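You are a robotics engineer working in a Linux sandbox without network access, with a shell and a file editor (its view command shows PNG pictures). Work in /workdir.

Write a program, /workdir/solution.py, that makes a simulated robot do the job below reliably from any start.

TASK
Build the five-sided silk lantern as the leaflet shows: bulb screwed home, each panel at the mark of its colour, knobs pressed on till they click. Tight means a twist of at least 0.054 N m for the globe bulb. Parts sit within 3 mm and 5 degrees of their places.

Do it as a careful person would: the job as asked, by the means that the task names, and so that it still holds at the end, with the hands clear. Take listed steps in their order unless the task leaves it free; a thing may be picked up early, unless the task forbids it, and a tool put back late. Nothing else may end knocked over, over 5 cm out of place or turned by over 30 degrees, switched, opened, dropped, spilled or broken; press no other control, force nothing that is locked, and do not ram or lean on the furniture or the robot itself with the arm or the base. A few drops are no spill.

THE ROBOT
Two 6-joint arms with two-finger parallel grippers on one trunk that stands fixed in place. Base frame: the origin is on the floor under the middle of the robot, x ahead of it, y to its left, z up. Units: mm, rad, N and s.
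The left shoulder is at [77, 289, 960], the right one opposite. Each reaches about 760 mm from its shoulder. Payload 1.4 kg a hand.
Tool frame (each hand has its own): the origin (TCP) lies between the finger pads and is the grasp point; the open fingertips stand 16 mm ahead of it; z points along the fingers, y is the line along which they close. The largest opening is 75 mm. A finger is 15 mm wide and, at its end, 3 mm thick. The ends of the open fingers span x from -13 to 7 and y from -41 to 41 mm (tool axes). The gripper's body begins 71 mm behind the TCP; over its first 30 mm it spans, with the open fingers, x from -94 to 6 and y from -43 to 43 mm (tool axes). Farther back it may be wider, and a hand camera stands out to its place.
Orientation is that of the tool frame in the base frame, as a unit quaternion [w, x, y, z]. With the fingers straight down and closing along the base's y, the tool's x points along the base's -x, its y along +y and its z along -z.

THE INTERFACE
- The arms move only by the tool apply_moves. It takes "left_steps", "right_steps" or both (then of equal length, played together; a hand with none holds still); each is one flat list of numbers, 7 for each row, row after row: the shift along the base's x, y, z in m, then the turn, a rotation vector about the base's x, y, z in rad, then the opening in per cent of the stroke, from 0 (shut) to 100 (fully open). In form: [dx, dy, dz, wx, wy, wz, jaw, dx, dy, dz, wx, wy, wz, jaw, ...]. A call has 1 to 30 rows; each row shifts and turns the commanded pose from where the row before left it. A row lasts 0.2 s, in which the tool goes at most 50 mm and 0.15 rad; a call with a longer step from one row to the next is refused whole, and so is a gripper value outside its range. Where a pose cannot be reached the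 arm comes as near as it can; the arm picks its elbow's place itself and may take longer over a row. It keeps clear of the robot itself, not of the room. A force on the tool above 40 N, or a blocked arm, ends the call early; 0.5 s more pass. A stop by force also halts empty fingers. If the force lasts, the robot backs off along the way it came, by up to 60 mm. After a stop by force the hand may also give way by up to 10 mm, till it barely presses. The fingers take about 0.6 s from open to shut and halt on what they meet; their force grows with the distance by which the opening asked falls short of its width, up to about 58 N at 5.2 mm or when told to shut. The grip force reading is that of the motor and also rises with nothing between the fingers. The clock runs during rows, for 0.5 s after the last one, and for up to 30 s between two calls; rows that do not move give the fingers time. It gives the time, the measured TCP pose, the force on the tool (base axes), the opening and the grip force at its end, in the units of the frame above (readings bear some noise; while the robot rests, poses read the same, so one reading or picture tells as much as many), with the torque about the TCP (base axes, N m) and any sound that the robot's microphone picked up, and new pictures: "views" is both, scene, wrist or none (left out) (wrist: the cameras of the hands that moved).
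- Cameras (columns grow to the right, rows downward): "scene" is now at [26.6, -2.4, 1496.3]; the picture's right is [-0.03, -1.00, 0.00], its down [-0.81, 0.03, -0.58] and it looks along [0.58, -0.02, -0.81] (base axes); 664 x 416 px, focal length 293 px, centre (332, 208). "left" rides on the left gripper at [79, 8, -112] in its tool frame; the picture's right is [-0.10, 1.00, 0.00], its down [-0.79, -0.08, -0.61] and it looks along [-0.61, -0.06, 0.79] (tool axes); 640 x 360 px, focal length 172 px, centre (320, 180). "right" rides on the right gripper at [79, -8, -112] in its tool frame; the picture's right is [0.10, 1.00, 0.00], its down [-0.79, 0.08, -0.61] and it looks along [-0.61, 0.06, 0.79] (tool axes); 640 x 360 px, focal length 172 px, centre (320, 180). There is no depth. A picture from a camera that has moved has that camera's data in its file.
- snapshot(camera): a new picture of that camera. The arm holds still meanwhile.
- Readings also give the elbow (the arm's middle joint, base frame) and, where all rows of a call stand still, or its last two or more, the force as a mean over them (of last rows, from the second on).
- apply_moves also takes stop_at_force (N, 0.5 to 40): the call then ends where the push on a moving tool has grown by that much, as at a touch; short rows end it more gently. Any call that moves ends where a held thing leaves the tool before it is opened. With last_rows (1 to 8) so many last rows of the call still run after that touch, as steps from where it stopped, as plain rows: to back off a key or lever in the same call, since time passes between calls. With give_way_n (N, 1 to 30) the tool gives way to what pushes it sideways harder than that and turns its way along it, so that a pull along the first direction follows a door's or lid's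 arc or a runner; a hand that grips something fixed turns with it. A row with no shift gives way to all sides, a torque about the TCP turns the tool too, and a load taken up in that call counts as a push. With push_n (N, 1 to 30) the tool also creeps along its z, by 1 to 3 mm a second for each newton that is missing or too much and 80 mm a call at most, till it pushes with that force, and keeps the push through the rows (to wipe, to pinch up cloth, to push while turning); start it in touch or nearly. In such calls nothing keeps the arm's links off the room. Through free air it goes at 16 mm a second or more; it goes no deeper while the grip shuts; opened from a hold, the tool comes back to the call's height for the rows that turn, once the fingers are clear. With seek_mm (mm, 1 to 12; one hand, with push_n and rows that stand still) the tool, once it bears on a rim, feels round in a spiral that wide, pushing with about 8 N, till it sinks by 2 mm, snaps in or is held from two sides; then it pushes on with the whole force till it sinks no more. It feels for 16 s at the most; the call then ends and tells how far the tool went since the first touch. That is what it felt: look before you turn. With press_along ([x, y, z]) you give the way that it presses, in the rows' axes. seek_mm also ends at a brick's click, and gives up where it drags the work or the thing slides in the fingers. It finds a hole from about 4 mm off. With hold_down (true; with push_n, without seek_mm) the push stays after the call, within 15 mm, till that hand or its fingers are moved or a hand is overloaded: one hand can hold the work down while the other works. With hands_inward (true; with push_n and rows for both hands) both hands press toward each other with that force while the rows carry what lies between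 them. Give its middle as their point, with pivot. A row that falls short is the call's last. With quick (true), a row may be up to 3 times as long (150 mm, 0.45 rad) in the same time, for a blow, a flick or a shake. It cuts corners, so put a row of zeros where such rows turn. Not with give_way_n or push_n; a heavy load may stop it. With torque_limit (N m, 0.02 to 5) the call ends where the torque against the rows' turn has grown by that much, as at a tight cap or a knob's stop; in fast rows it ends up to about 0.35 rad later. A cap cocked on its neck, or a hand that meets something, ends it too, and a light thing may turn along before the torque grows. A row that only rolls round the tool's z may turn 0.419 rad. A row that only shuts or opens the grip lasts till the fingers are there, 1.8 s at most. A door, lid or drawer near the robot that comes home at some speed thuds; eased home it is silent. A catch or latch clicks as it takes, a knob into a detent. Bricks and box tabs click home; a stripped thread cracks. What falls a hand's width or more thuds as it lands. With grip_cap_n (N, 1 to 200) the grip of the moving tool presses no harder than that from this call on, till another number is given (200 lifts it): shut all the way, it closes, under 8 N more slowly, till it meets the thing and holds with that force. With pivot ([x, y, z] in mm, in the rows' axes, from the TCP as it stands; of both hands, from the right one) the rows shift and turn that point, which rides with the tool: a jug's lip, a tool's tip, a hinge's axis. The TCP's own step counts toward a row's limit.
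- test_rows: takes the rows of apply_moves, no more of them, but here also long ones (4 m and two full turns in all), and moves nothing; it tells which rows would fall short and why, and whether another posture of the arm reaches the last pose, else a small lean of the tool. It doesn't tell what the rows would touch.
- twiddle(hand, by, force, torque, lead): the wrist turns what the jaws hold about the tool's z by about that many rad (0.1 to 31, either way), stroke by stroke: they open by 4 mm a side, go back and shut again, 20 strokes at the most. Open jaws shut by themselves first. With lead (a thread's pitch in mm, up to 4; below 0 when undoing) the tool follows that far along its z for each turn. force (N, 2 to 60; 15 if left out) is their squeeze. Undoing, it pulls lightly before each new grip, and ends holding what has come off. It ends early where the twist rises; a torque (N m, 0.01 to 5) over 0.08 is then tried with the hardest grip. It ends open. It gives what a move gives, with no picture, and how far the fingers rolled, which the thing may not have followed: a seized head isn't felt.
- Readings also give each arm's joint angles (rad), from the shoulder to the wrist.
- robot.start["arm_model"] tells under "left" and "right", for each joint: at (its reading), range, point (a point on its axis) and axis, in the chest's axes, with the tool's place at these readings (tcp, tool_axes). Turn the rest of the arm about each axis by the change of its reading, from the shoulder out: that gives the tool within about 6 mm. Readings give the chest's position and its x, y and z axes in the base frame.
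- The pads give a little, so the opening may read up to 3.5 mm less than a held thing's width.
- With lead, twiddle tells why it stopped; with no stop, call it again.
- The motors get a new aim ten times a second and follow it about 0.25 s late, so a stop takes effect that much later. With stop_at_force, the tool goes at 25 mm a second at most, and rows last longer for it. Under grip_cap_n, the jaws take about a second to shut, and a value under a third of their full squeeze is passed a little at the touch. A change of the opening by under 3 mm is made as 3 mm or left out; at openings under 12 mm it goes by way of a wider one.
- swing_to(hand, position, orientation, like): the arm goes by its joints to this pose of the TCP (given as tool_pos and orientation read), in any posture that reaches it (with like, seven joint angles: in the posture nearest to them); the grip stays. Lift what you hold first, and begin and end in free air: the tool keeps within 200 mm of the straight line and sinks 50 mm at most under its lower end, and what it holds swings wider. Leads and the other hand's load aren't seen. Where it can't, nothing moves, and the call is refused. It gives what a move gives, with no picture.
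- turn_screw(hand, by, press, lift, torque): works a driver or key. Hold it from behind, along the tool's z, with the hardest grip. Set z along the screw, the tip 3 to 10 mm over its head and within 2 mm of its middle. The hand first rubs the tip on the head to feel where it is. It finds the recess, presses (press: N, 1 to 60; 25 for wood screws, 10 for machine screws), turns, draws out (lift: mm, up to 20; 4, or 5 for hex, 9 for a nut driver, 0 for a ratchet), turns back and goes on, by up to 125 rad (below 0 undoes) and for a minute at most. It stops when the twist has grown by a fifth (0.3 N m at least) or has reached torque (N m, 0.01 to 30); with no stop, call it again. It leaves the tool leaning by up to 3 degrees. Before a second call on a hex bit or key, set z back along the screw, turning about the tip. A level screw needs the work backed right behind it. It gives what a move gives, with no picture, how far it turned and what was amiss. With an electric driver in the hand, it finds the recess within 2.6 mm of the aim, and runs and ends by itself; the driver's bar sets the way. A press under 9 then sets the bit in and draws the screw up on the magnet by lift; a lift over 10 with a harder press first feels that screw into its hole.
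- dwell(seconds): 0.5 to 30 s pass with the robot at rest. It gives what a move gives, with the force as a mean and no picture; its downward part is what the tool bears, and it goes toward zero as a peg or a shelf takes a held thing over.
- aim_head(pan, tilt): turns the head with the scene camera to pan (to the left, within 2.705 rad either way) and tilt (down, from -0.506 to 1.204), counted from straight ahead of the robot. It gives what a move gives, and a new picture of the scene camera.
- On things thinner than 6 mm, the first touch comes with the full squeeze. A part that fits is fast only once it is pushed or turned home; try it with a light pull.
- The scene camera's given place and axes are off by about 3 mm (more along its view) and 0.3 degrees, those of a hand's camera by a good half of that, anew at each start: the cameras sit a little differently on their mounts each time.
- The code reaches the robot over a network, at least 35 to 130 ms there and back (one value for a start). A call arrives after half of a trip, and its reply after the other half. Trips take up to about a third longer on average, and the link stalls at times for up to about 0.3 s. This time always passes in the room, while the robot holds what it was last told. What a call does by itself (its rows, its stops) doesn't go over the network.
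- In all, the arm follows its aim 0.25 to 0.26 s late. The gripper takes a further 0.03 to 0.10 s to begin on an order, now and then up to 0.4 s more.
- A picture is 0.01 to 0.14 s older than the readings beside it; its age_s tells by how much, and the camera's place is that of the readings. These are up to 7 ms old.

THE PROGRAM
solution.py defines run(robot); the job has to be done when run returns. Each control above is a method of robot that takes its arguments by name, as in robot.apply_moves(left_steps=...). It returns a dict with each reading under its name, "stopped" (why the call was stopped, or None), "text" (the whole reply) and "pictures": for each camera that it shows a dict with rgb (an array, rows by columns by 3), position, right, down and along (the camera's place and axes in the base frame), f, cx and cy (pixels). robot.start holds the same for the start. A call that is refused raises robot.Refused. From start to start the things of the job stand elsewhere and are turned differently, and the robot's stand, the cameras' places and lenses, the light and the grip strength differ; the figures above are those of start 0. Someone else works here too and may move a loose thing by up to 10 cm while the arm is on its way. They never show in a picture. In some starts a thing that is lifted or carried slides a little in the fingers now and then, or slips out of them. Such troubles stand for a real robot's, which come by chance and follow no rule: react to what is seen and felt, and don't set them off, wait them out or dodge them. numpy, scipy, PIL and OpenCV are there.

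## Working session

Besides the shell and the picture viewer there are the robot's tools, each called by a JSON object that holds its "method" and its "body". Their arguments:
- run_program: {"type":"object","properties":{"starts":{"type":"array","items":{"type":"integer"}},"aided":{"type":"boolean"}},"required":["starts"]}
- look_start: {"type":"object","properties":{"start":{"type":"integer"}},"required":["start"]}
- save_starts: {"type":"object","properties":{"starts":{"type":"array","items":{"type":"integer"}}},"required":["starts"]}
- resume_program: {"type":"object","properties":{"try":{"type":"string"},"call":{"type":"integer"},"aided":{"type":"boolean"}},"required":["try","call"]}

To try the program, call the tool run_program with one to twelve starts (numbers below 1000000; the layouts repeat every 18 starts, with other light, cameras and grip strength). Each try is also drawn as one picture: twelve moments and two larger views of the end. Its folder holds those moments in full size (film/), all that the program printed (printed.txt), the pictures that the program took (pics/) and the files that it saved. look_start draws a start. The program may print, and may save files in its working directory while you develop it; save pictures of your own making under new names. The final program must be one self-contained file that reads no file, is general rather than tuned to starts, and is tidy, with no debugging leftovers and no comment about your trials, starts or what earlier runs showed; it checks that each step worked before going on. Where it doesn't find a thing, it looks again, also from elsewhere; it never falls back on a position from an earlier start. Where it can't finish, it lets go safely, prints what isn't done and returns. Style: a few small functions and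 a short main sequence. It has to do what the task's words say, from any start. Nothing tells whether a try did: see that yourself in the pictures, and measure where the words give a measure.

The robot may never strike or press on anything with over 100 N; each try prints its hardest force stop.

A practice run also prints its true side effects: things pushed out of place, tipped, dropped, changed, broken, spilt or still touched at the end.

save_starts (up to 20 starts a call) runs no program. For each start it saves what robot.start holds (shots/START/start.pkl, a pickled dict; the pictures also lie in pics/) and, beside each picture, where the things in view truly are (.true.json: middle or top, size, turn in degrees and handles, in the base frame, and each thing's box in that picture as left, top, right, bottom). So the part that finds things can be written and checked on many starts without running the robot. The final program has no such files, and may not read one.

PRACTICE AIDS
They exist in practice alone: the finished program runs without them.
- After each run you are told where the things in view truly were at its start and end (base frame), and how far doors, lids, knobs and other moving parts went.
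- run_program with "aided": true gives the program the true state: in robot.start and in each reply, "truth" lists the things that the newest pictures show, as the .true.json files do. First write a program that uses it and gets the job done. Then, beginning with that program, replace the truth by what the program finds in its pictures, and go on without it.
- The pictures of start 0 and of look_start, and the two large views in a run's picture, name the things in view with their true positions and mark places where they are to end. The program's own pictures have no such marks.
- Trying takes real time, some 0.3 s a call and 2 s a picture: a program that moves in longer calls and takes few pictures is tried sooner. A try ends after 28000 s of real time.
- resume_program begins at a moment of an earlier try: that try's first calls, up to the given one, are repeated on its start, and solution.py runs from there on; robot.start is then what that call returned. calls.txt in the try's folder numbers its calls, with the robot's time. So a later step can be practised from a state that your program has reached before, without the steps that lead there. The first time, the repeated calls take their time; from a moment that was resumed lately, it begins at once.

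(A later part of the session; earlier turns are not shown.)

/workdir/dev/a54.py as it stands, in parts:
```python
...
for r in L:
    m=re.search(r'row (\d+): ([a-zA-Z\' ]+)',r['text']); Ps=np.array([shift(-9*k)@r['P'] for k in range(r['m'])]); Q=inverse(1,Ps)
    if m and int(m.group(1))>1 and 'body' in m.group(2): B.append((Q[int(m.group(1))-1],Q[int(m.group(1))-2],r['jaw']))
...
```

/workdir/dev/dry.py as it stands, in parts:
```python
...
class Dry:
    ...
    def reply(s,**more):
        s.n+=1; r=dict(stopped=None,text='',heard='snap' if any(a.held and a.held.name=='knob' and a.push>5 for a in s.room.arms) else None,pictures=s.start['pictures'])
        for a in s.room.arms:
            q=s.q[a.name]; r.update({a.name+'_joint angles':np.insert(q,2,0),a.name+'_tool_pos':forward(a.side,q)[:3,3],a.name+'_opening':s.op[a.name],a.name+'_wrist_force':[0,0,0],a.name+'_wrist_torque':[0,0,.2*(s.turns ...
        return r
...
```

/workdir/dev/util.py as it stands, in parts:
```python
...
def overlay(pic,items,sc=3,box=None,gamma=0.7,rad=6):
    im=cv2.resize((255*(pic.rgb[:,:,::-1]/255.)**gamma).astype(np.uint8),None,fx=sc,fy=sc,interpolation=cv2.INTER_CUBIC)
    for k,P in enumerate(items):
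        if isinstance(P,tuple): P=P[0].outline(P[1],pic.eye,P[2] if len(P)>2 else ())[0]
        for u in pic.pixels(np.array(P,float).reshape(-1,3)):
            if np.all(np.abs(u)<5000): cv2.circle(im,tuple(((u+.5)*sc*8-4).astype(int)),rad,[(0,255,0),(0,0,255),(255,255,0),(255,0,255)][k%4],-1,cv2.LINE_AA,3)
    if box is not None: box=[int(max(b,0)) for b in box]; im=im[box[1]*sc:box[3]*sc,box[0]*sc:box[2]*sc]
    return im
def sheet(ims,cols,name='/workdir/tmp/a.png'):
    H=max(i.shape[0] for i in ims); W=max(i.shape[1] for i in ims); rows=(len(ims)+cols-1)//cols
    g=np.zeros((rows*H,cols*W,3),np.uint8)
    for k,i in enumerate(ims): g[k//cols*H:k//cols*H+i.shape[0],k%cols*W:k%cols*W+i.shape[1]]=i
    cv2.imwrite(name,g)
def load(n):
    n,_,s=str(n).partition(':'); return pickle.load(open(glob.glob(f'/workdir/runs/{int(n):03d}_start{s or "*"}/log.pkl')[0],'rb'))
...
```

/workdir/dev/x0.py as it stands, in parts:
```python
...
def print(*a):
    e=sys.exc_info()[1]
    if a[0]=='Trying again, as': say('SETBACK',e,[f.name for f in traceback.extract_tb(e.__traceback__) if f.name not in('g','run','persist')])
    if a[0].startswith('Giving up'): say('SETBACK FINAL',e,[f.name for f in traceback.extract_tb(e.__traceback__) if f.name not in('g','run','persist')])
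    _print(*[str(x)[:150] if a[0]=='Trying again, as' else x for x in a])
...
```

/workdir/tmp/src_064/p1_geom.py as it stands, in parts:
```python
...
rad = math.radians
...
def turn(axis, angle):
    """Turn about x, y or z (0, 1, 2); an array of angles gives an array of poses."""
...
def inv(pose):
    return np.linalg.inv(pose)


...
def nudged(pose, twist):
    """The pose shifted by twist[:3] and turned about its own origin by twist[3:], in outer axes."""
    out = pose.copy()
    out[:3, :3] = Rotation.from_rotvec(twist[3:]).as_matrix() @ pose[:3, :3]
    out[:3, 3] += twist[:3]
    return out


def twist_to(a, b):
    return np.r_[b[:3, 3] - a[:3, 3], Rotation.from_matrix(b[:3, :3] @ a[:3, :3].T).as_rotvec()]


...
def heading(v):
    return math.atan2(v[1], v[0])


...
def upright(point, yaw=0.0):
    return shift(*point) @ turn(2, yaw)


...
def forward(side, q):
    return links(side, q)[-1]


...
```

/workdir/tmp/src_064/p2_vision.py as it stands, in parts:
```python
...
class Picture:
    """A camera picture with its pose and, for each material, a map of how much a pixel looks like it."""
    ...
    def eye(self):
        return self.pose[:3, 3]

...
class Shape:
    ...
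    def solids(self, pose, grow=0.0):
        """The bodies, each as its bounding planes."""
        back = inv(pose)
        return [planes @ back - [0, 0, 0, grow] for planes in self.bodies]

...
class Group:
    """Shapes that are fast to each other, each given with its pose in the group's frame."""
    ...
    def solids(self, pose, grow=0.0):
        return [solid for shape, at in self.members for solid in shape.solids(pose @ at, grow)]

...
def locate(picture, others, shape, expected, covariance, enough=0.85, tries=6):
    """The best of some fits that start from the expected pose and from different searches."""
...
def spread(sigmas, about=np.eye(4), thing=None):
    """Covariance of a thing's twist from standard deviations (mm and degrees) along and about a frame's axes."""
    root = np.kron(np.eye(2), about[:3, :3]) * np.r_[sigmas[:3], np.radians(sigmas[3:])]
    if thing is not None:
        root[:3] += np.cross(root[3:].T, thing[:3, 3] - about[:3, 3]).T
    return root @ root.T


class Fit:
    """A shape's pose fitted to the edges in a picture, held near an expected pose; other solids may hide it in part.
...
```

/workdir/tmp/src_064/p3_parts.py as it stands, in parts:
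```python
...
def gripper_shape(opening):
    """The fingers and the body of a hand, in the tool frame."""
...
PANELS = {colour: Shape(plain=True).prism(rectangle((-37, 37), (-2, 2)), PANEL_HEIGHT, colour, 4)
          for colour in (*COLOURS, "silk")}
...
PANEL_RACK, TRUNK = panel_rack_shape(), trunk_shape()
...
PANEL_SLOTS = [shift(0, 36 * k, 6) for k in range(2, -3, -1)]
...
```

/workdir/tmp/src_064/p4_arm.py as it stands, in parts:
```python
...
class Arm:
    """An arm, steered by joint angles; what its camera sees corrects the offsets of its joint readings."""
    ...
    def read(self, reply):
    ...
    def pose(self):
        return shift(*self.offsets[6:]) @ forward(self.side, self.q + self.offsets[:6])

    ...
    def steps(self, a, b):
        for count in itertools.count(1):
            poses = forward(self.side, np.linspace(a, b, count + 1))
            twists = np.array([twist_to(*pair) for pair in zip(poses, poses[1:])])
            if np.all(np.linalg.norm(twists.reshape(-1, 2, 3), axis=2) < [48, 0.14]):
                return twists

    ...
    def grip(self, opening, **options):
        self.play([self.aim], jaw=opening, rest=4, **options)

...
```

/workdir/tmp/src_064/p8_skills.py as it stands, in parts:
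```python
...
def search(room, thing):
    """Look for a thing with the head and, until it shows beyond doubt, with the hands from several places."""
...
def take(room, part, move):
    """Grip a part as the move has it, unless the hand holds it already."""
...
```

View /workdir/tmp/a.png

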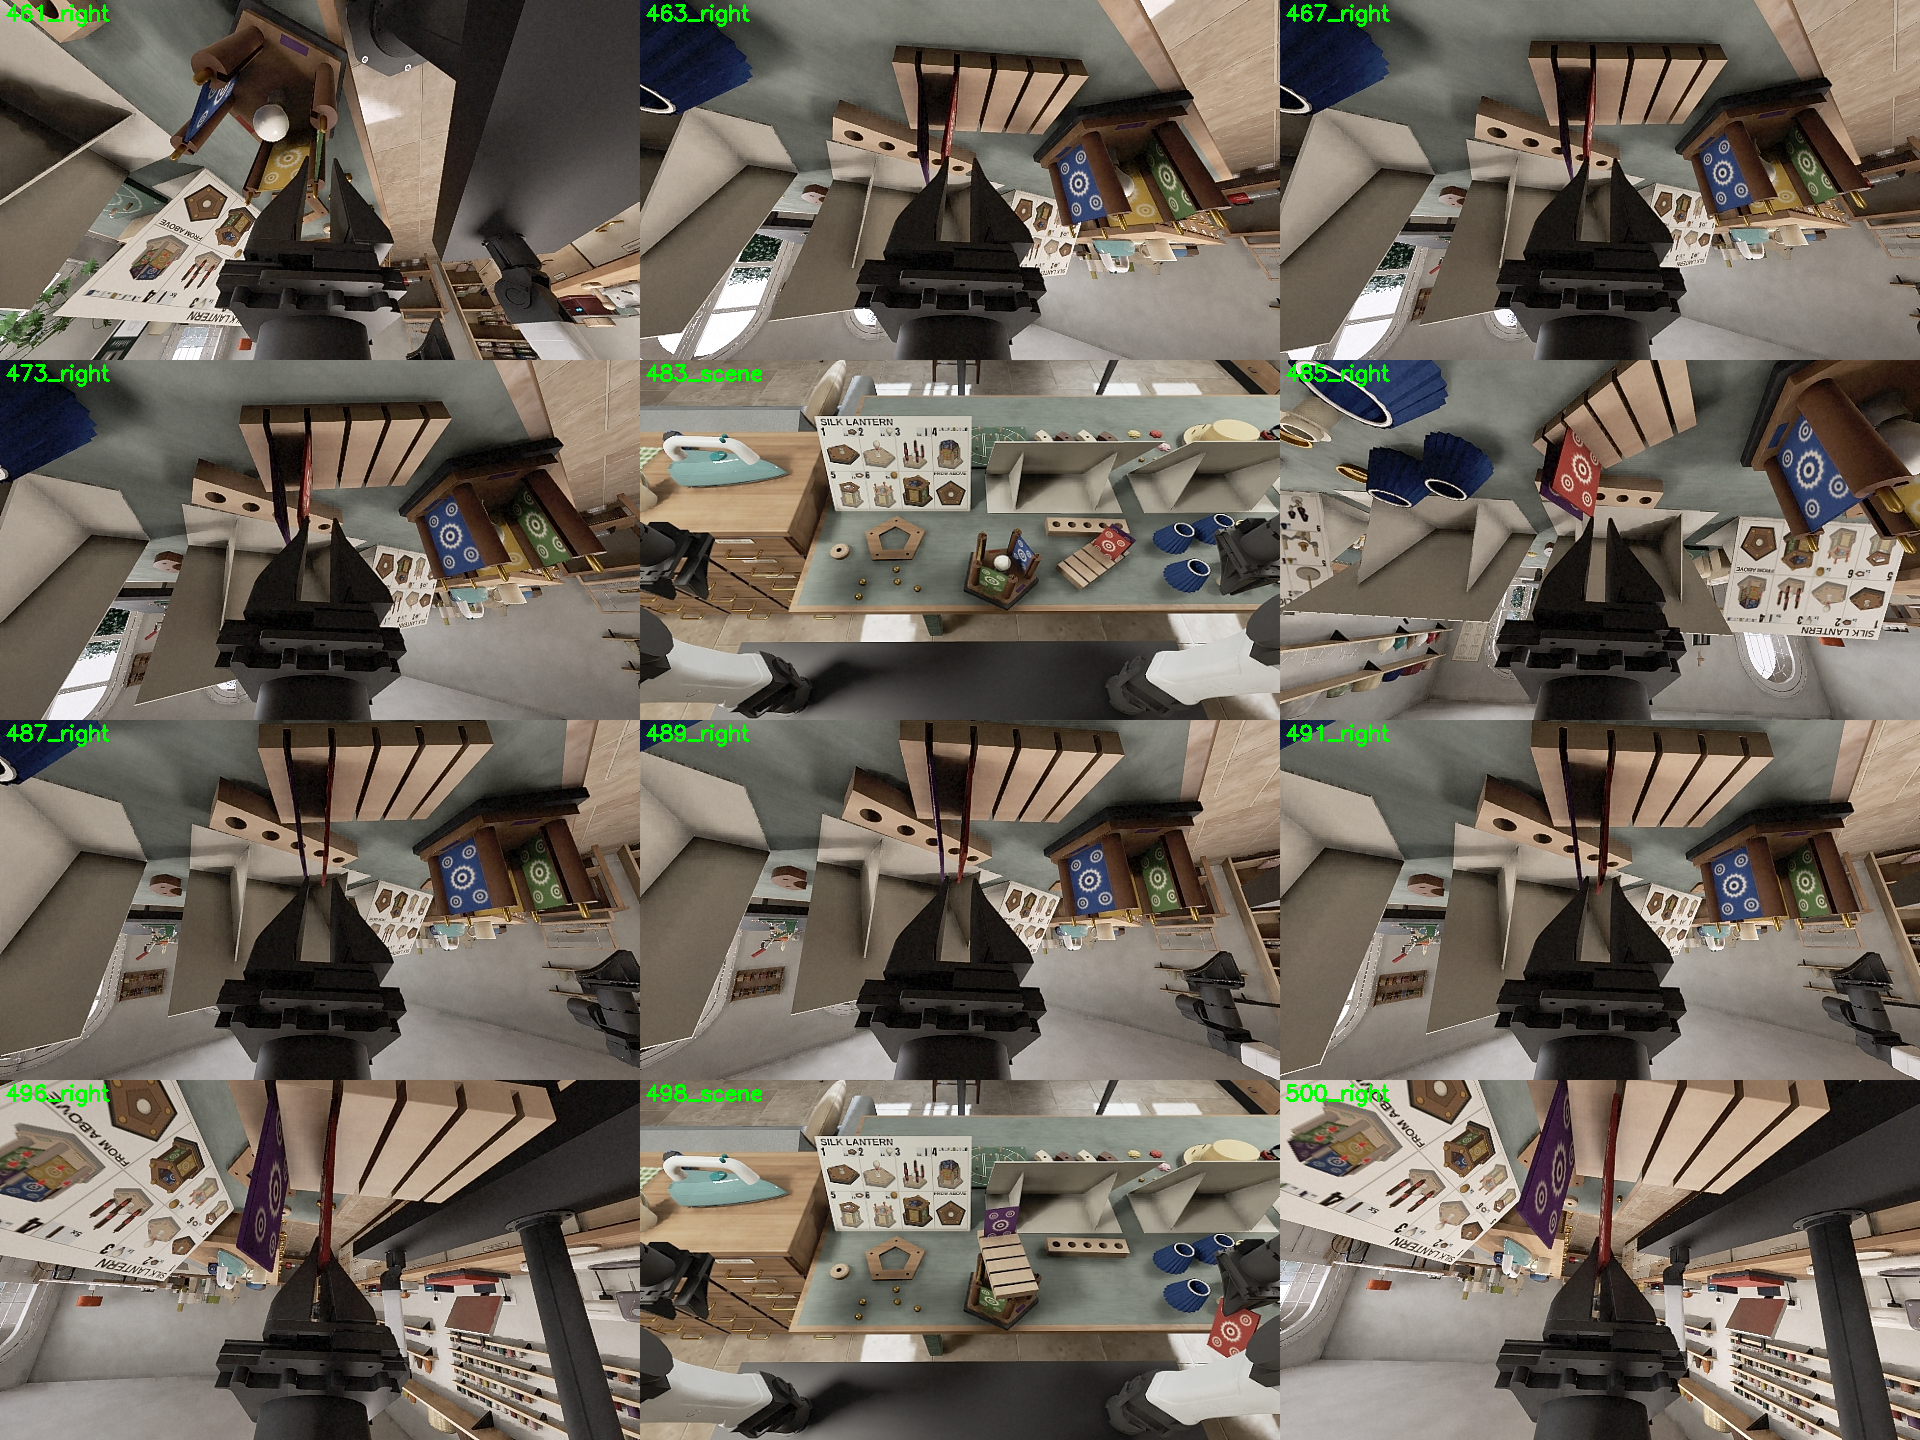

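```bash
cd /workdir/dev; ls ../runs/064_start403/pics | grep png | sed -n '1,200p' | tr '\n' ' ' | cut -c1-2500; cat > t.py <<'EOF'
from util import *
def pic(run,n):
    d=json.load(open(f'/workdir/runs/{run}/pics/{n}.json')); d['rgb']=cv2.imread(f'/workdir/runs/{run}/pics/{n}.png')[:,:,::-1].copy(); return Picture(d)
st=pickle.load(open(glob.glob('/workdir/shots/*/start.pkl')[0],'rb'))
class R: start=st
arm=Arm(R,'right'); mount=arm.mount
R0=upright((400.5,-333.5,740),rad(25))
ims=[]
for n in '402_right 404_right 406_right 431_right 433_right 435_right 463_right 467_right 473_right 483_scene 485_right 487_right 489_right 491_right'.split():
    p=pic('064_start403',n); tool=p.pose@inv(mount)
    oth=gripper_shape(21).solids(tool,1.5) if 'right' in n else []
    G=Group((PANEL_RACK,np.eye(4)))
    f=max((locate(p,oth,G,nudged(R0,np.r_[dx,dy,0,0,0,0]),spread((12,12,8,4,4,6))) for dx in (-10,10) for dy in (-15,0,15)),key=lambda f:f.share)
    out=[n,f.count,round(f.share,2),'rack',f.pose[:3,3],round(math.degrees(heading(f.pose[:3,0])),1)]
    items=[(PANEL_RACK,f.pose,oth)]
    for k,c in ((3,'red'),(4,'purple')):
        E=f.pose@PANEL_SLOTS[k]
        g=max((Fit(p,oth+PANEL_RACK.solids(f.pose),PANELS[c],E@turn(0,rad(a)),spread((3,1,.3,2,.3,1),E)) for a in range(-8,9,2)),key=lambda f:f.count)
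        out+=[c,g.count,round(g.share,2),twist_to(np.eye(4),inv(E)@g.pose)*[1,1,1,57,57,57]]; items.append((PANELS[c],g.pose,oth))
    if 'right' in n: T=inv(f.pose@PANEL_SLOTS[3])@tool; out+=['tool',T[:3,3],'y axis',T[:3,1]*57]
    print(*out); ims.append(overlay(p,items,2,(170,20,490,220) if 'right' in n else (300,120,620,320)))
sheet(ims[6:],3)
EOF
python t.py
```

```text
000_left.png 000_right.png 000_scene.png 006_scene.png 009_left.png 013_right.png 015_right.png 018_right.png 022_right.png 032_right.png 035_right.png 040_right.png 042_right.png 044_right.png 049_right.png 051_right.png 054_right.png 058_right.png 061_right.png 063_right.png 068_right.png 070_right.png 075_right.png 077_right.png 079_right.png 084_right.png 086_right.png 091_right.png 094_left.png 097_left.png 101_left.png 109_left.png 112_left.png 113_right.png 116_left.png 117_right.png 129_left.png 130_right.png 134_left.png 138_right.png 216_right.png 219_right.png 221_right.png 229_right.png 231_right.png 235_right.png 244_right.png 246_right.png 252_right.png 257_right.png 259_right.png 262_right.png 278_right.png 280_right.png 283_right.png 288_right.png 290_right.png 293_right.png 309_right.png 311_right.png 313_right.png 321_right.png 323_right.png 325_right.png 336_right.png 338_right.png 341_right.png 349_right.png 351_right.png 354_right.png 365_right.png 367_right.png 369_right.png 371_right.png 378_right.png 383_right.png 402_right.png 404_right.png 406_right.png 409_right.png 414_right.png 417_right.png 431_right.png 433_right.png 435_right.png 437_right.png 443_right.png 446_right.png 461_right.png 463_right.png 467_right.png 473_right.png 483_scene.png 485_right.png 487_right.png 489_right.png 491_right.png 496_right.png 498_scene.png 500_right.png 502_scene.png 504_right.png 506_scene.png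 508_right.png 510_scene.png 512_right.png 517_right.png 531_right.png 546_right.png 547_left.png 551_right.png 552_left.png 568_right.png 569_left.png 583_right.png 584_left.png 596_right.png 597_left.png 599_right.png 600_left.png 617_right.png 618_left.png 628_right.png 629_left.png 639_right.png 640_left.png 642_right.png 643_left.png 654_right.png 655_left.png 
402_right 158 0.49 rack [ 409.89 -345.25  719.7 ] 26.1 red 0 0.0 [-0.    0.    0.   -7.96  0.   -0.  ] purple 0 0.0 [-0.    0.    0.   -7.96  0.   -0.  ] tool [ 78.68 355.38 148.44] y axis [32.26 46.61 -5.98]
404_right 310 0.71 rack [ 400.72 -333.21  741.33] 27.4 red 56 0.9 [-3.54  1.58 -0.15  2.69 -0.28 -0.99] purple 15 0.23 [-2.78  0.18 -0.03 -3.53 -0.11 -0.79] tool [-23.35  71.89 138.39] y axis [ 0.63 57.    0.27]
406_right 310 0.72 rack [ 400.96 -333.9   741.86] 27.2 red 48 0.74 [ 1.13  0.19 -0.05  3.83 -0.1  -1.59] purple 16 0.25 [-1.56 -0.19  0.   -3.46 -0.08 -0.71] tool [-22.58  78.23 144.82] y axis [-0.19 56.98 -1.57]
431_right 127 0.67 rack [ 405.83 -336.83  745.42] 28.5 red 18 0.47 [-2.23 -0.15  0.01 -0.29 -0.12 -0.54] purple 10 0.29 [-3.37  0.19 -0.04 -5.78 -0.09 -0.31] tool [ 57.58 194.49 169.68] y axis [ 0.82 56.99 -0.28]
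433_right 330 0.74 rack [ 399.94 -333.36  741.09] 28.9 red 51 0.87 [-3.56  0.71 -0.06  2.12 -0.17 -0.61] purple 23 0.34 [-4.03  0.1  -0.06 -4.06 -0.06 -0.83] tool [-20.3   34.11 140.33] y axis [ 2.07 56.96 -0.29]
435_right 338 0.76 rack [ 399.61 -334.71  741.18] 28.6 red 50 0.83 [-3.99  0.36 -0.04  2.2  -0.11 -0.47] purple 23 0.34 [-4.73  0.02 -0.05 -3.91 -0.07 -0.95] tool [-21.26  31.53 144.94] y axis [-0.48 56.97  1.74]
463_right 308 0.7 rack [ 400.76 -335.46  740.42] 28.5 red 27 0.42 [ 0.36  0.51  0.    3.66  0.02 -0.41] purple 6 0.12 [ 0.   -0.28  0.01 -5.76 -0.    0.05] tool [-30.33   4.23 118.53] y axis [ 0.8  56.92  2.92]
467_right 309 0.71 rack [ 404.92 -346.58  740.37] 30.8 red 28 0.58 [ 0.04 -0.12 -0.    5.5  -0.06 -0.85] purple 7 0.14 [-0.   -0.3   0.01 -5.63  0.   -0.06] tool [-28.09   1.83 124.23] y axis [ 2.36 56.66  5.76]
473_right 317 0.73 rack [ 411.22 -354.67  740.51] 32.6 red 29 0.85 [ 0.48 -0.04 -0.    6.19 -0.04 -0.98] purple 6 0.13 [ 0.62 -0.19  0.02 -6.43  0.02  0.01] tool [-23.05   4.41 112.07] y axis [ 3.63 56.45  7.03]
483_scene 254 0.78 rack [ 432.08 -371.84  729.43] 36.4 red 60 0.9 [ 0.06 -0.76  0.05  2.71 -0.13 -0.15] purple 20 0.3 [-1.37 -0.34  0.02 -5.22 -0.03  0.2 ]
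485_right 286 0.76 rack [ 422.39 -369.58  740.23] 37.8 red 43 0.68 [-0.23 -0.02 -0.03  4.01 -0.18 -0.79] purple 18 0.33 [-1.87 -0.19  0.01 -6.4  -0.08 -0.64] tool [-29.38  50.49 167.64] y axis [36.29 43.94  0.92]
487_right 329 0.78 rack [ 422.24 -371.49  740.13] 37.9 red 88 0.63 [-1.11  0.62 -0.03  5.27 -0.    0.26] purple 9 0.15 [-0.18 -0.76  0.   -5.55 -0.    0.2 ] tool [-22.63 -14.03 129.34] y axis [ 3.57 56.58  5.92]
489_right 358 0.84 rack [ 422.29 -371.72  740.  ] 37.9 red 56 0.82 [-3.77  0.55 -0.09  5.32 -0.06 -0.02] purple 31 0.52 [-0.05 -1.19 -0.   -5.47 -0.03  0.44] tool [-23.2  -12.19 132.54] y axis [-0.13 56.78  4.98]
491_right 380 0.85 rack [ 422.71 -369.46  739.78] 38.1 red 53 0.77 [-2.71  0.95 -0.08  5.64 -0.04 -0.05] purple 11 0.14 [ 0.32 -0.81  0.01 -5.28 -0.    0.34] tool [-16.09 -10.76 117.36] y axis [ 0.27 56.69  5.92]
```

View /workdir/tmp/a.png

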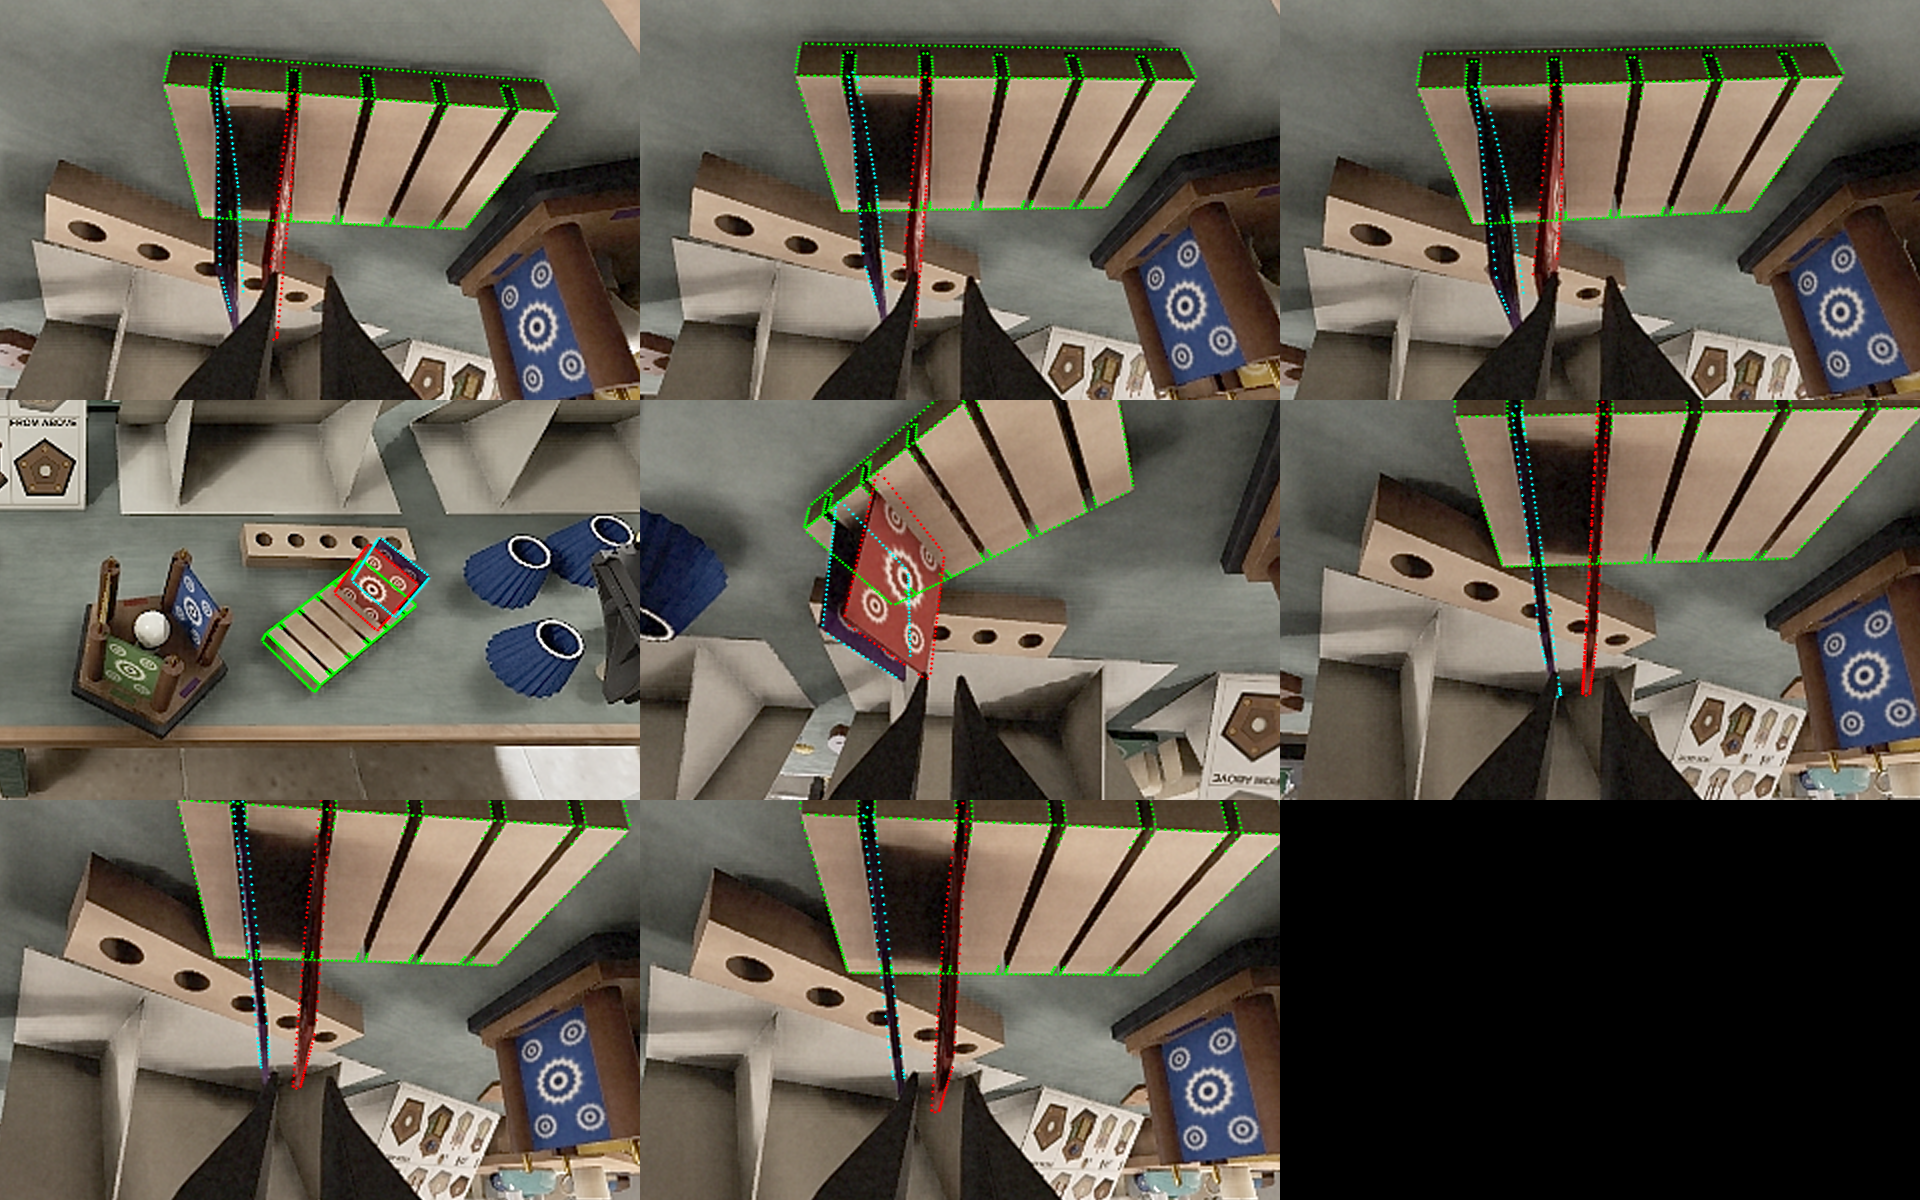

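```bash
cd /workdir; python - <<'EOF'
import glob,re
tot={}; 
for f in sorted(glob.glob('/workdir/runs/0[456]*/say.txt')):
    if int(f.split('/')[3][:3])<48: continue
    L=open(f).read().split('\n'); take=grip=None
    for i,l in enumerate(L):
        if ' TAKE ' in l: take=l
        if 'gripped' in l and take: grip=l; k=take.split()[2] if 'panel' not in take else 'panel'; tot[k]=tot.get(k,0)+1
        if 'left the tool' in l and 'SETBACK' not in l:
            print(f.split('/')[3],'|',take[:60],'|',grip[:75],'|',l[:45])
print(tot)
EOF
for s in 400 402 404 408 409; do echo $s; grep -n -v -E "apply_moves|snapshot" runs/064_start$s/calls.txt | tr '\n' ';' | cut -c1-600; echo; done
```

```text
048_start29 | 503 TAKE ring right cost 0.4 lean 10 10 [501.3 96.6 740.1] | 511   gripped 34.0 [-0.3 0.0 1.2 0.0 0.0 -0.0] F [0.3 1.4 3.3] | 512   [apply_moves] stopped in row 5 (right h
048_start29 | 678 TAKE knob right cost 0.6 lean 0 0 [346.2 76.1 740.1] | 697   gripped 17.6 [-0.1 0.0 2.5 0.0 0.0 0.0] F [0.3 0.1 -0.1] | 700   [apply_moves] stopped in row 7 (right h
052_start48 | 725 TAKE knob left cost 0.6 lean 0 1 [240.7 234.6 740.0] | 738   gripped 18.0 [0.3 0.0 -1.4 0.0 0.1 0.0] F [-0.2 0.2 0.2] | 741   [apply_moves] stopped in row 10 (left h
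052_start48 | 761 TAKE knob left cost 3.5 lean 41 40 [264.9 151.9 748.6] | 776   gripped 17.5 [-0.8 0.0 0.8 0.0 0.0 0.0] F [-1.3 0.2 0.7] | 779   [apply_moves] stopped in row 11 (left h
052_start50 | 481 TAKE ring left cost 0.3 lean 20 20 [445.4 201.2 740.1] | 492   gripped 33.7 [-0.2 0.0 -1.3 0.0 0.0 -0.0] F [-0.7 0.4 0.1] | 495   [apply_moves] stopped in row 5 (left ha
052_start50 | 620 TAKE knob right cost 0.5 lean 0 0 [319.8 125.1 740.1] | 638   gripped 17.8 [0.6 0.0 1.8 0.0 -0.0 0.0] F [-1.5 -2.3 0.1] | 641   [apply_moves] stopped in row 7 (right h
400
1:1 0.9 s swing_to;3:3 3.0 s swing_to;5:5 6.1 s aim_head;642:642 1128.6 s swing_to;645:645 1133.2 s swing_to;

402
1:1 0.9 s swing_to;3:3 2.8 s swing_to;5:5 7.2 s aim_head;474:474 832.2 s swing_to;477:477 836.5 s swing_to;481:481 846.8 s aim_head;

404
1:1 0.9 s swing_to;3:3 3.0 s swing_to;5:5 7.7 s aim_head;638:638 1119.2 s swing_to;639:639 1120.0 s swing_to;646:646 1137.3 s aim_head;726:726 1296.3 s swing_to;729:729 1300.8 s swing_to;

408
1:1 0.9 s swing_to;3:3 3.1 s swing_to;5:5 6.3 s aim_head;97:97 193.0 s aim_head;593:593 1033.3 s swing_to;596:596 1037.9 s swing_to;

409
1:1 0.9 s swing_to;3:3 2.8 s swing_to;5:5 7.5 s aim_head;671:671 1105.5 s swing_to;672:672 1106.2 s swing_to;678:678 1120.0 s aim_head;679:679 1122.1 s aim_head;694:694 1161.1 s aim_head;709:709 1192.8 s aim_head;724:724 1230.9 s aim_head;739:739 1263.0 s aim_head;754:754 1299.1 s aim_head;769:769 1334.4 s aim_head;784:784 1371.0 s aim_head;799:799 1404.8 s aim_head;814:814 1440.3 s aim_head;
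Traceback (most recent call last):
  File "<stdin>", line 10, in <module>
TypeError: 'NoneType' object is not subscriptable
```

```bash
cd /workdir; python - <<'EOF'
import glob,re
tot={}; 
for f in sorted(glob.glob('/workdir/runs/0[456]*/say.txt')):
    if int(f.split('/')[3][:3])<53: continue
    L=open(f).read().split('\n'); take=grip=''
    for i,l in enumerate(L):
        if ' TAKE ' in l: take=l
        if 'gripped' in l and take: grip=l; k=take.split()[2] if 'panel' not in take else 'panel'; tot[k]=tot.get(k,0)+1
        if 'left the tool' in l and 'SETBACK' not in l:
            print(f.split('/')[3],'|',take[:50],'|',grip[:70],'|',l[:45])
print(tot)
EOF
python - <<'EOF'
import cv2,numpy as np,glob,os
ims=[]
for s,t in ((400,1128.6),(402,832.2),(404,1119.2),(408,1033.3),(409,1105.5)):
    d=f'/workdir/runs/064_start{s}'
    calls=[l.split() for l in open(d+'/calls.txt')]
    pics=sorted(f for f in os.listdir(d+'/pics') if f.endswith('png') and not f.startswith('000'))
    shots=[c for c in calls if c[3] in('snapshot','aim_head')]
    print(s,len(pics),len(shots))
    k=max(i for i,c in enumerate(shots) if float(c[1])<t)
    print([(c[0],c[1],c[3][:4]) for c in calls if t-14<float(c[1])<t+4])
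    for j in (k-1,k,k+1,k+2):
        im=cv2.imread(d+'/pics/'+pics[j]); im=cv2.resize(im,(640,360)); im=(255*(im/255.)**.75).astype(np.uint8)[:270,80:560].copy(); cv2.putText(im,f'{s} {pics[j]} {shots[j][1]}',(5,20),0,.6,(0,255,0),2); ims.append(im)
cv2.imwrite('/workdir/tmp/a.png',np.vstack([np.hstack(ims[i:i+4]) for i in range(0,20,4)]))
EOF
```

```text
054_start72 |  |  | 28   [apply_moves] stopped in row 7 (right ha
054_start72 |  |  | 49   [apply_moves] stopped in row 8 (right ha
054_start72 |  |  | 66   [apply_moves] stopped in row 11 (right h
054_start72 |  |  | 90   [apply_moves] stopped in row 11 (right h
054_start84 | 279 TAKE post right cost 0.2 lean 10 10 [443.8 -20 | 286   gripped 21.5 [0.2 -0.0 0.4 -0.0 0.1 0.0] F [0.1 -0.3 2.2] | 287   [apply_moves] stopped in row 6 (right h
057_start2 | 77 TAKE post right cost 1.7 lean 31 40 [514.2 -346 | 85   gripped 21.6 [0.1 -0.0 0.4 0.0 0.1 -0.0] F [-0.7 0.6 0.8] | 158   [apply_moves] stopped in row 2 (right h
058_start108 |  |  | 28   [apply_moves] stopped in row 8 (right ha
058_start108 |  |  | 43   [apply_moves] stopped in row 11 (right h
058_start108 |  |  | 59   [apply_moves] stopped in row 17 (right h
058_start91 | 594 TAKE knob right cost 0.6 lean 2 1 [451.8 21.6  | 609   gripped 17.5 [-0.5 0.0 -0.2 0.0 -0.1 0.0] F [-1.3 -1.2 0.1] | 612   [apply_moves] stopped in row 7 (right h
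058_start93 | 696 TAKE knob right cost 0.8 lean 10 10 [268.8 190 | 718   gripped 17.4 [-1.4 0.0 5.7 0.0 0.0 0.0] F [-0.4 -1.9 2.4] | 719   [apply_moves] stopped in row 5 (right h
059_start110 | 187 TAKE post right cost 0.8 lean 0 0 [515.1 -349. | 194   gripped 21.7 [-0.1 -0.0 1.1 0.0 -0.0 0.0] F [0.1 -0.1 1.5] | 195   [apply_moves] stopped in row 6 (right h
059_start122 | 481 TAKE ring left cost 0.3 lean 20 20 [453.7 195. | 489   gripped 34.0 [-0.3 0.0 -0.3 -0.0 -0.2 -0.0] F [-1.9 0.6 0.5] | 492   [apply_moves] stopped in row 6 (left ha
059_start122 | 545 TAKE knob left cost 0.6 lean 10 10 [357.8 333. | 561   gripped 18.1 [-0.2 0.0 0.0 0.0 -0.0 0.0] F [1.0 0.2 -0.1] | 564   [apply_moves] stopped in row 8 (left ha
062_start303 | 557 TAKE knob left cost 0.9 lean 20 20 [296.5 204. | 570   gripped 17.7 [0.9 0.0 0.7 0.0 0.1 0.0] F [1.2 0.1 -0.1] | 573   [apply_moves] stopped in row 6 (left ha
062_start303 | 721 TAKE knob left cost 0.7 lean 15 15 [331.3 83.2 | 739   gripped 17.7 [0.5 0.0 2.8 0.0 0.1 0.0] F [-0.5 0.2 1.7] | 742   [apply_moves] stopped in row 18 (left h
{'bulb': 63, 'post': 395, 'panel': 268, 'knob': 290, 'ring': 48}
400 150 150
[('632', '1116.8', 'appl'), ('633', '1116.9', 'snap'), ('634', '1119.0', 'appl'), ('635', '1120.0', 'appl'), ('636', '1120.1', 'snap'), ('637', '1122.4', 'appl'), ('638', '1123.4', 'appl'), ('639', '1124.5', 'appl'), ('640', '1126.2', 'appl'), ('641', '1127.8', 'appl'), ('642', '1128.6', 'swin'), ('643', '1130.6', 'appl'), ('644', '1132.4', 'appl')]
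402 125 125
[('462', '818.3', 'appl'), ('463', '819.6', 'appl'), ('464', '821.0', 'appl'), ('465', '821.1', 'snap'), ('466', '822.1', 'appl'), ('467', '823.1', 'appl'), ('468', '824.2', 'appl'), ('469', '825.2', 'appl'), ('470', '826.9', 'appl'), ('471', '828.5', 'appl'), ('472', '828.6', 'snap'), ('473', '831.4', 'appl'), ('474', '832.2', 'swin'), ('475', '833.9', 'appl'), ('476', '835.7', 'appl')]
404 181 181
[('626', '1106.3', 'appl'), ('627', '1107.7', 'appl'), ('628', '1107.8', 'snap'), ('629', '1108.9', 'appl'), ('630', '1109.9', 'appl'), ('631', '1110.9', 'appl'), ('632', '1112.0', 'appl'), ('633', '1113.0', 'appl'), ('634', '1114.8', 'appl'), ('635', '1116.4', 'appl'), ('636', '1116.5', 'snap'), ('637', '1118.4', 'appl'), ('638', '1119.2', 'swin'), ('639', '1120.0', 'swin'), ('640', '1121.9', 'appl')]
408 166 166
[('584', '1022.3', 'appl'), ('585', '1024.5', 'appl'), ('586', '1024.6', 'snap'), ('587', '1026.0', 'appl'), ('588', '1027.0', 'appl'), ('589', '1027.0', 'snap'), ('590', '1029.2', 'appl'), ('591', '1030.9', 'appl'), ('592', '1032.5', 'appl'), ('593', '1033.3', 'swin'), ('594', '1035.3', 'appl'), ('595', '1037.1', 'appl')]
409 189 189
[('659', '1092.5', 'appl'), ('660', '1093.9', 'appl'), ('661', '1095.2', 'appl'), ('662', '1095.2', 'snap'), ('663', '1096.5', 'appl'), ('664', '1097.4', 'appl'), ('665', '1098.4', 'appl'), ('666', '1099.3', 'appl'), ('667', '1101.2', 'appl'), ('668', '1102.8', 'appl'), ('669', '1102.8', 'snap'), ('670', '1104.8', 'appl'), ('671', '1105.5', 'swin'), ('672', '1106.2', 'swin'), ('673', '1108.0', 'appl')]
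```

View /workdir/tmp/a.png

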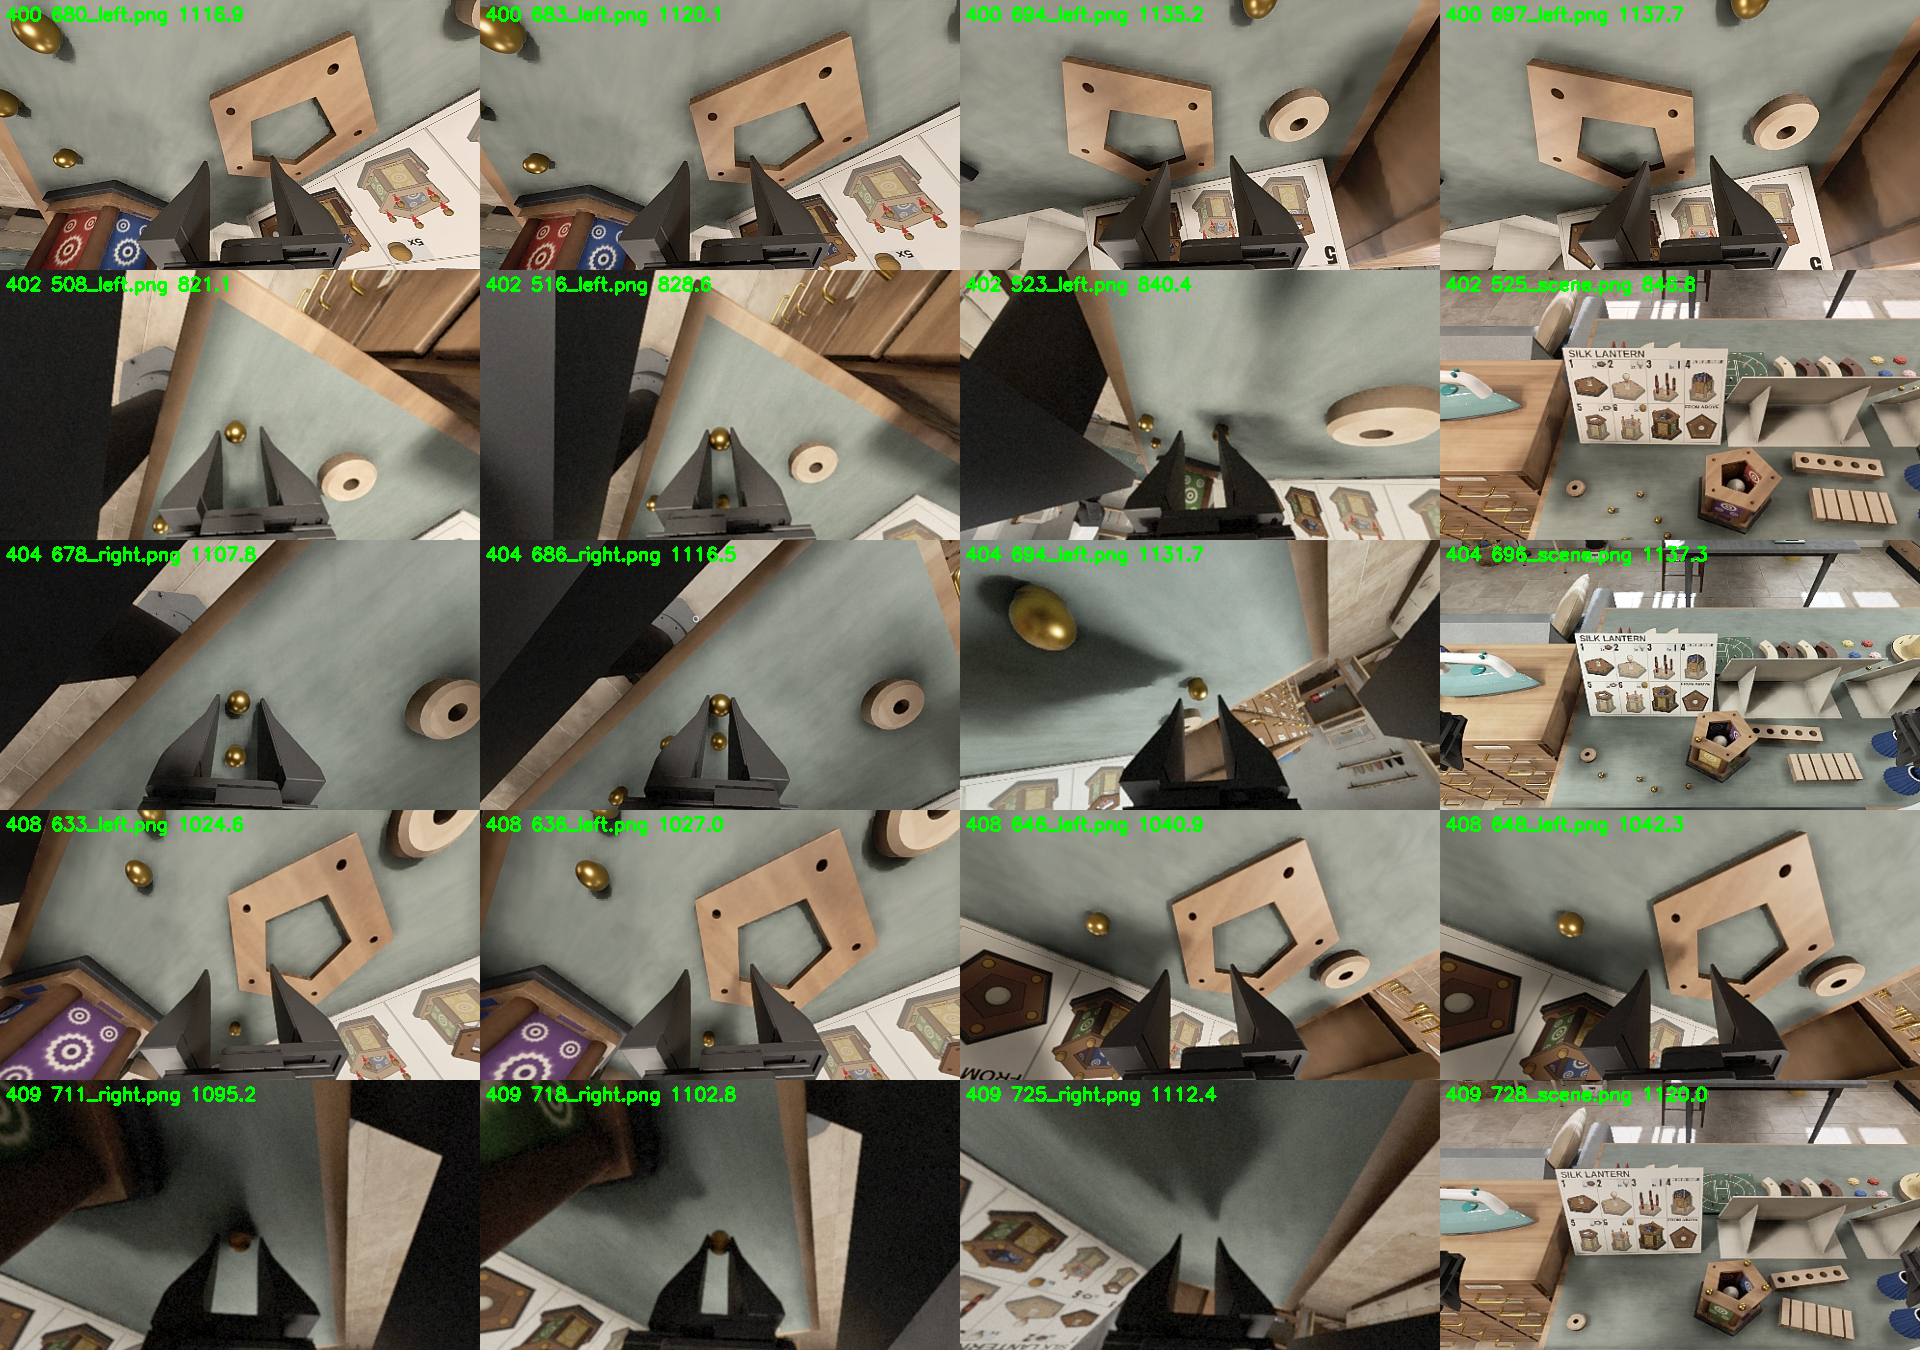

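```bash
cd /workdir/dev; cat > t.py <<'EOF'
from util import *
import re
for f in sorted(glob.glob('/workdir/runs/0[456]*/say.txt')):
    T=open(f).read().split('\n'); take=''
    hits=[]
    for l in T:
        if ' TAKE ' in l: take=l
        if 'left the tool' in l and 'SETBACK' not in l and 'knob' in take: hits.append((int(l.split()[0]),int(re.search(r'row (\d+)',l)[1]),take))
    if not hits: continue
    L=pickle.load(open(f.replace('say.txt','log.pkl'),'rb'))
    for n,row,take in hits:
        r=next(e for e in L if e['n']==n); fo=r.get('follow')
        if not fo: continue
        s=1 if fo['arm']=='left' else -1
        a=Arm.__new__(Arm); a.side=s
        aims=[fo['q0'],*fo['goal'],fo['goal'][-1]]
        tw=np.vstack([a.steps(x,y) for x,y in zip(aims,aims[1:])])
        P=forward(s,fo['q0'])[:3,3]; pos=P+np.cumsum(tw[:,:3],0)
        before=[np.array(t['centre']) for e in L if e['n']<n and e.get('truth') for t in e['truth'] if 'knob' in t['name']]
        after=next(([np.array(t['centre']) for t in e['truth'] if 'knob' in t['name']] for e in L if e['n']>n and e.get('truth') and e['call']=='aim_head'),None)
        nxt=next((l for l in T if l.split() and l.split()[0].isdigit() and int(l.split()[0])>n and ' TAKE ' in l),'')
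        print(f.split('/')[3],'row',row,'of',len(tw),'from',P.round(),'at',r[fo['arm']+'_tool_pos'],'\n    steps',*[v.round().astype(int) for v in tw[max(row-6,0):row,:3]],'\n    next',nxt[-24:])
EOF
python t.py
```

```text
042_start5 row 11 of 18 from [312. 204. 804.] at [351.6, -12.0, 975.6] 
    steps [  3 -21  16] [  1 -20  16] [ -1 -20  16] [ -3 -20  16] [ -4 -19  17] [ -6 -18  16] 
    next 0 10 [312.7 213.5 740.0]
045_start14 row 6 of 11 from [293.  60. 800.] at [334.1, 11.2, 948.7] 
    steps [ 1  2 46] [-2 -3 47] [-5 -8 47] [0 0 0] [ 30 -30   3] [ 27 -33   3] 
    next 10 10 [298.2 68.4 739.7]
048_start29 row 7 of 13 from [345.  74. 803.] at [408.2, 25.5, 955.0] 
    steps [ 5  7 47] [ 2  3 47] [0 0 0] [ 24 -35   1] [ 20 -36   1] [ 16 -37   1] 
    next 10 10 [347.5 79.2 740.1]
052_start48 row 10 of 34 from [249. 237. 802.] at [286.7, 179.1, 874.4] 
    steps [ 4 -5  7] [ 4 -5  7] [ 4 -6  7] [ 4 -6  7] [ 4 -6  8] [ 4 -6  8] 
    next 0 10 [193.5 225.2 740.0]
052_start48 row 11 of 18 from [285. 154. 807.] at [321.7, 195.2, 799.2] 
    steps [-1  0 -7] [ 0  0 -6] [ 0  0 -6] [ 0  0 -5] [ 0  0 -4] [ 0  0 -4] 
    next 3 40 [331.9 131.4 748.7]
052_start50 row 7 of 27 from [325. 116. 800.] at [335.5, 113.5, 957.0] 
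    steps [ 5  6 36] [ 3  4 37] [ 1  2 37] [0 0 0] [ -3 -17   1] [ -3 -18   1] 
    next 1 40 [401.7 285.5 748.6]
058_start91 row 7 of 35 from [452.  14. 801.] at [469.5, 12.9, 957.6] 
    steps [ 6  5 37] [ 4  4 38] [ 2  2 38] [0 0 0] [ -3 -15   0] [ -4 -15   0] 
    next 18 11 [446.4 20.5 748.5]
058_start93 row 5 of 5 from [264. 207. 775.] at [262.7, 206.2, 810.1] 
    steps [ 0  0 10] [ 0  0 10] [ 0  0 10] [ 0  0 10] [0 0 0] 
    next 3 40 [324.1 224.4 748.6]
059_start122 row 8 of 11 from [356. 334. 802.] at [402.2, 45.1, 916.3] 
    steps [ 15 -38  15] [  9 -41  15] [  2 -43  16] [ -5 -43  16] [-11 -43  16] [-18 -41  16] 
    next 0 10 [446.5 133.1 740.0]
062_start303 row 6 of 12 from [296. 204. 805.] at [392.9, 20.8, 966.9] 
    steps [ 30 -25  23] [ 25 -29  26] [ 19 -32  27] [ 13 -34  28] [  8 -35  29] [  2 -35  30] 
    next 0 20 [224.8 217.3 740.0]
062_start303 row 18 of 19 from [317.  66. 809.] at [324.8, 73.4, 792.3] 
    steps [ 0  2 -4] [ 0  2 -4] [ 1  2 -4] [ 1  2 -4] [ 2  1 -4] [ 2  1 -4] 
    next 31 50 [363.0 39.9 748.5]
```

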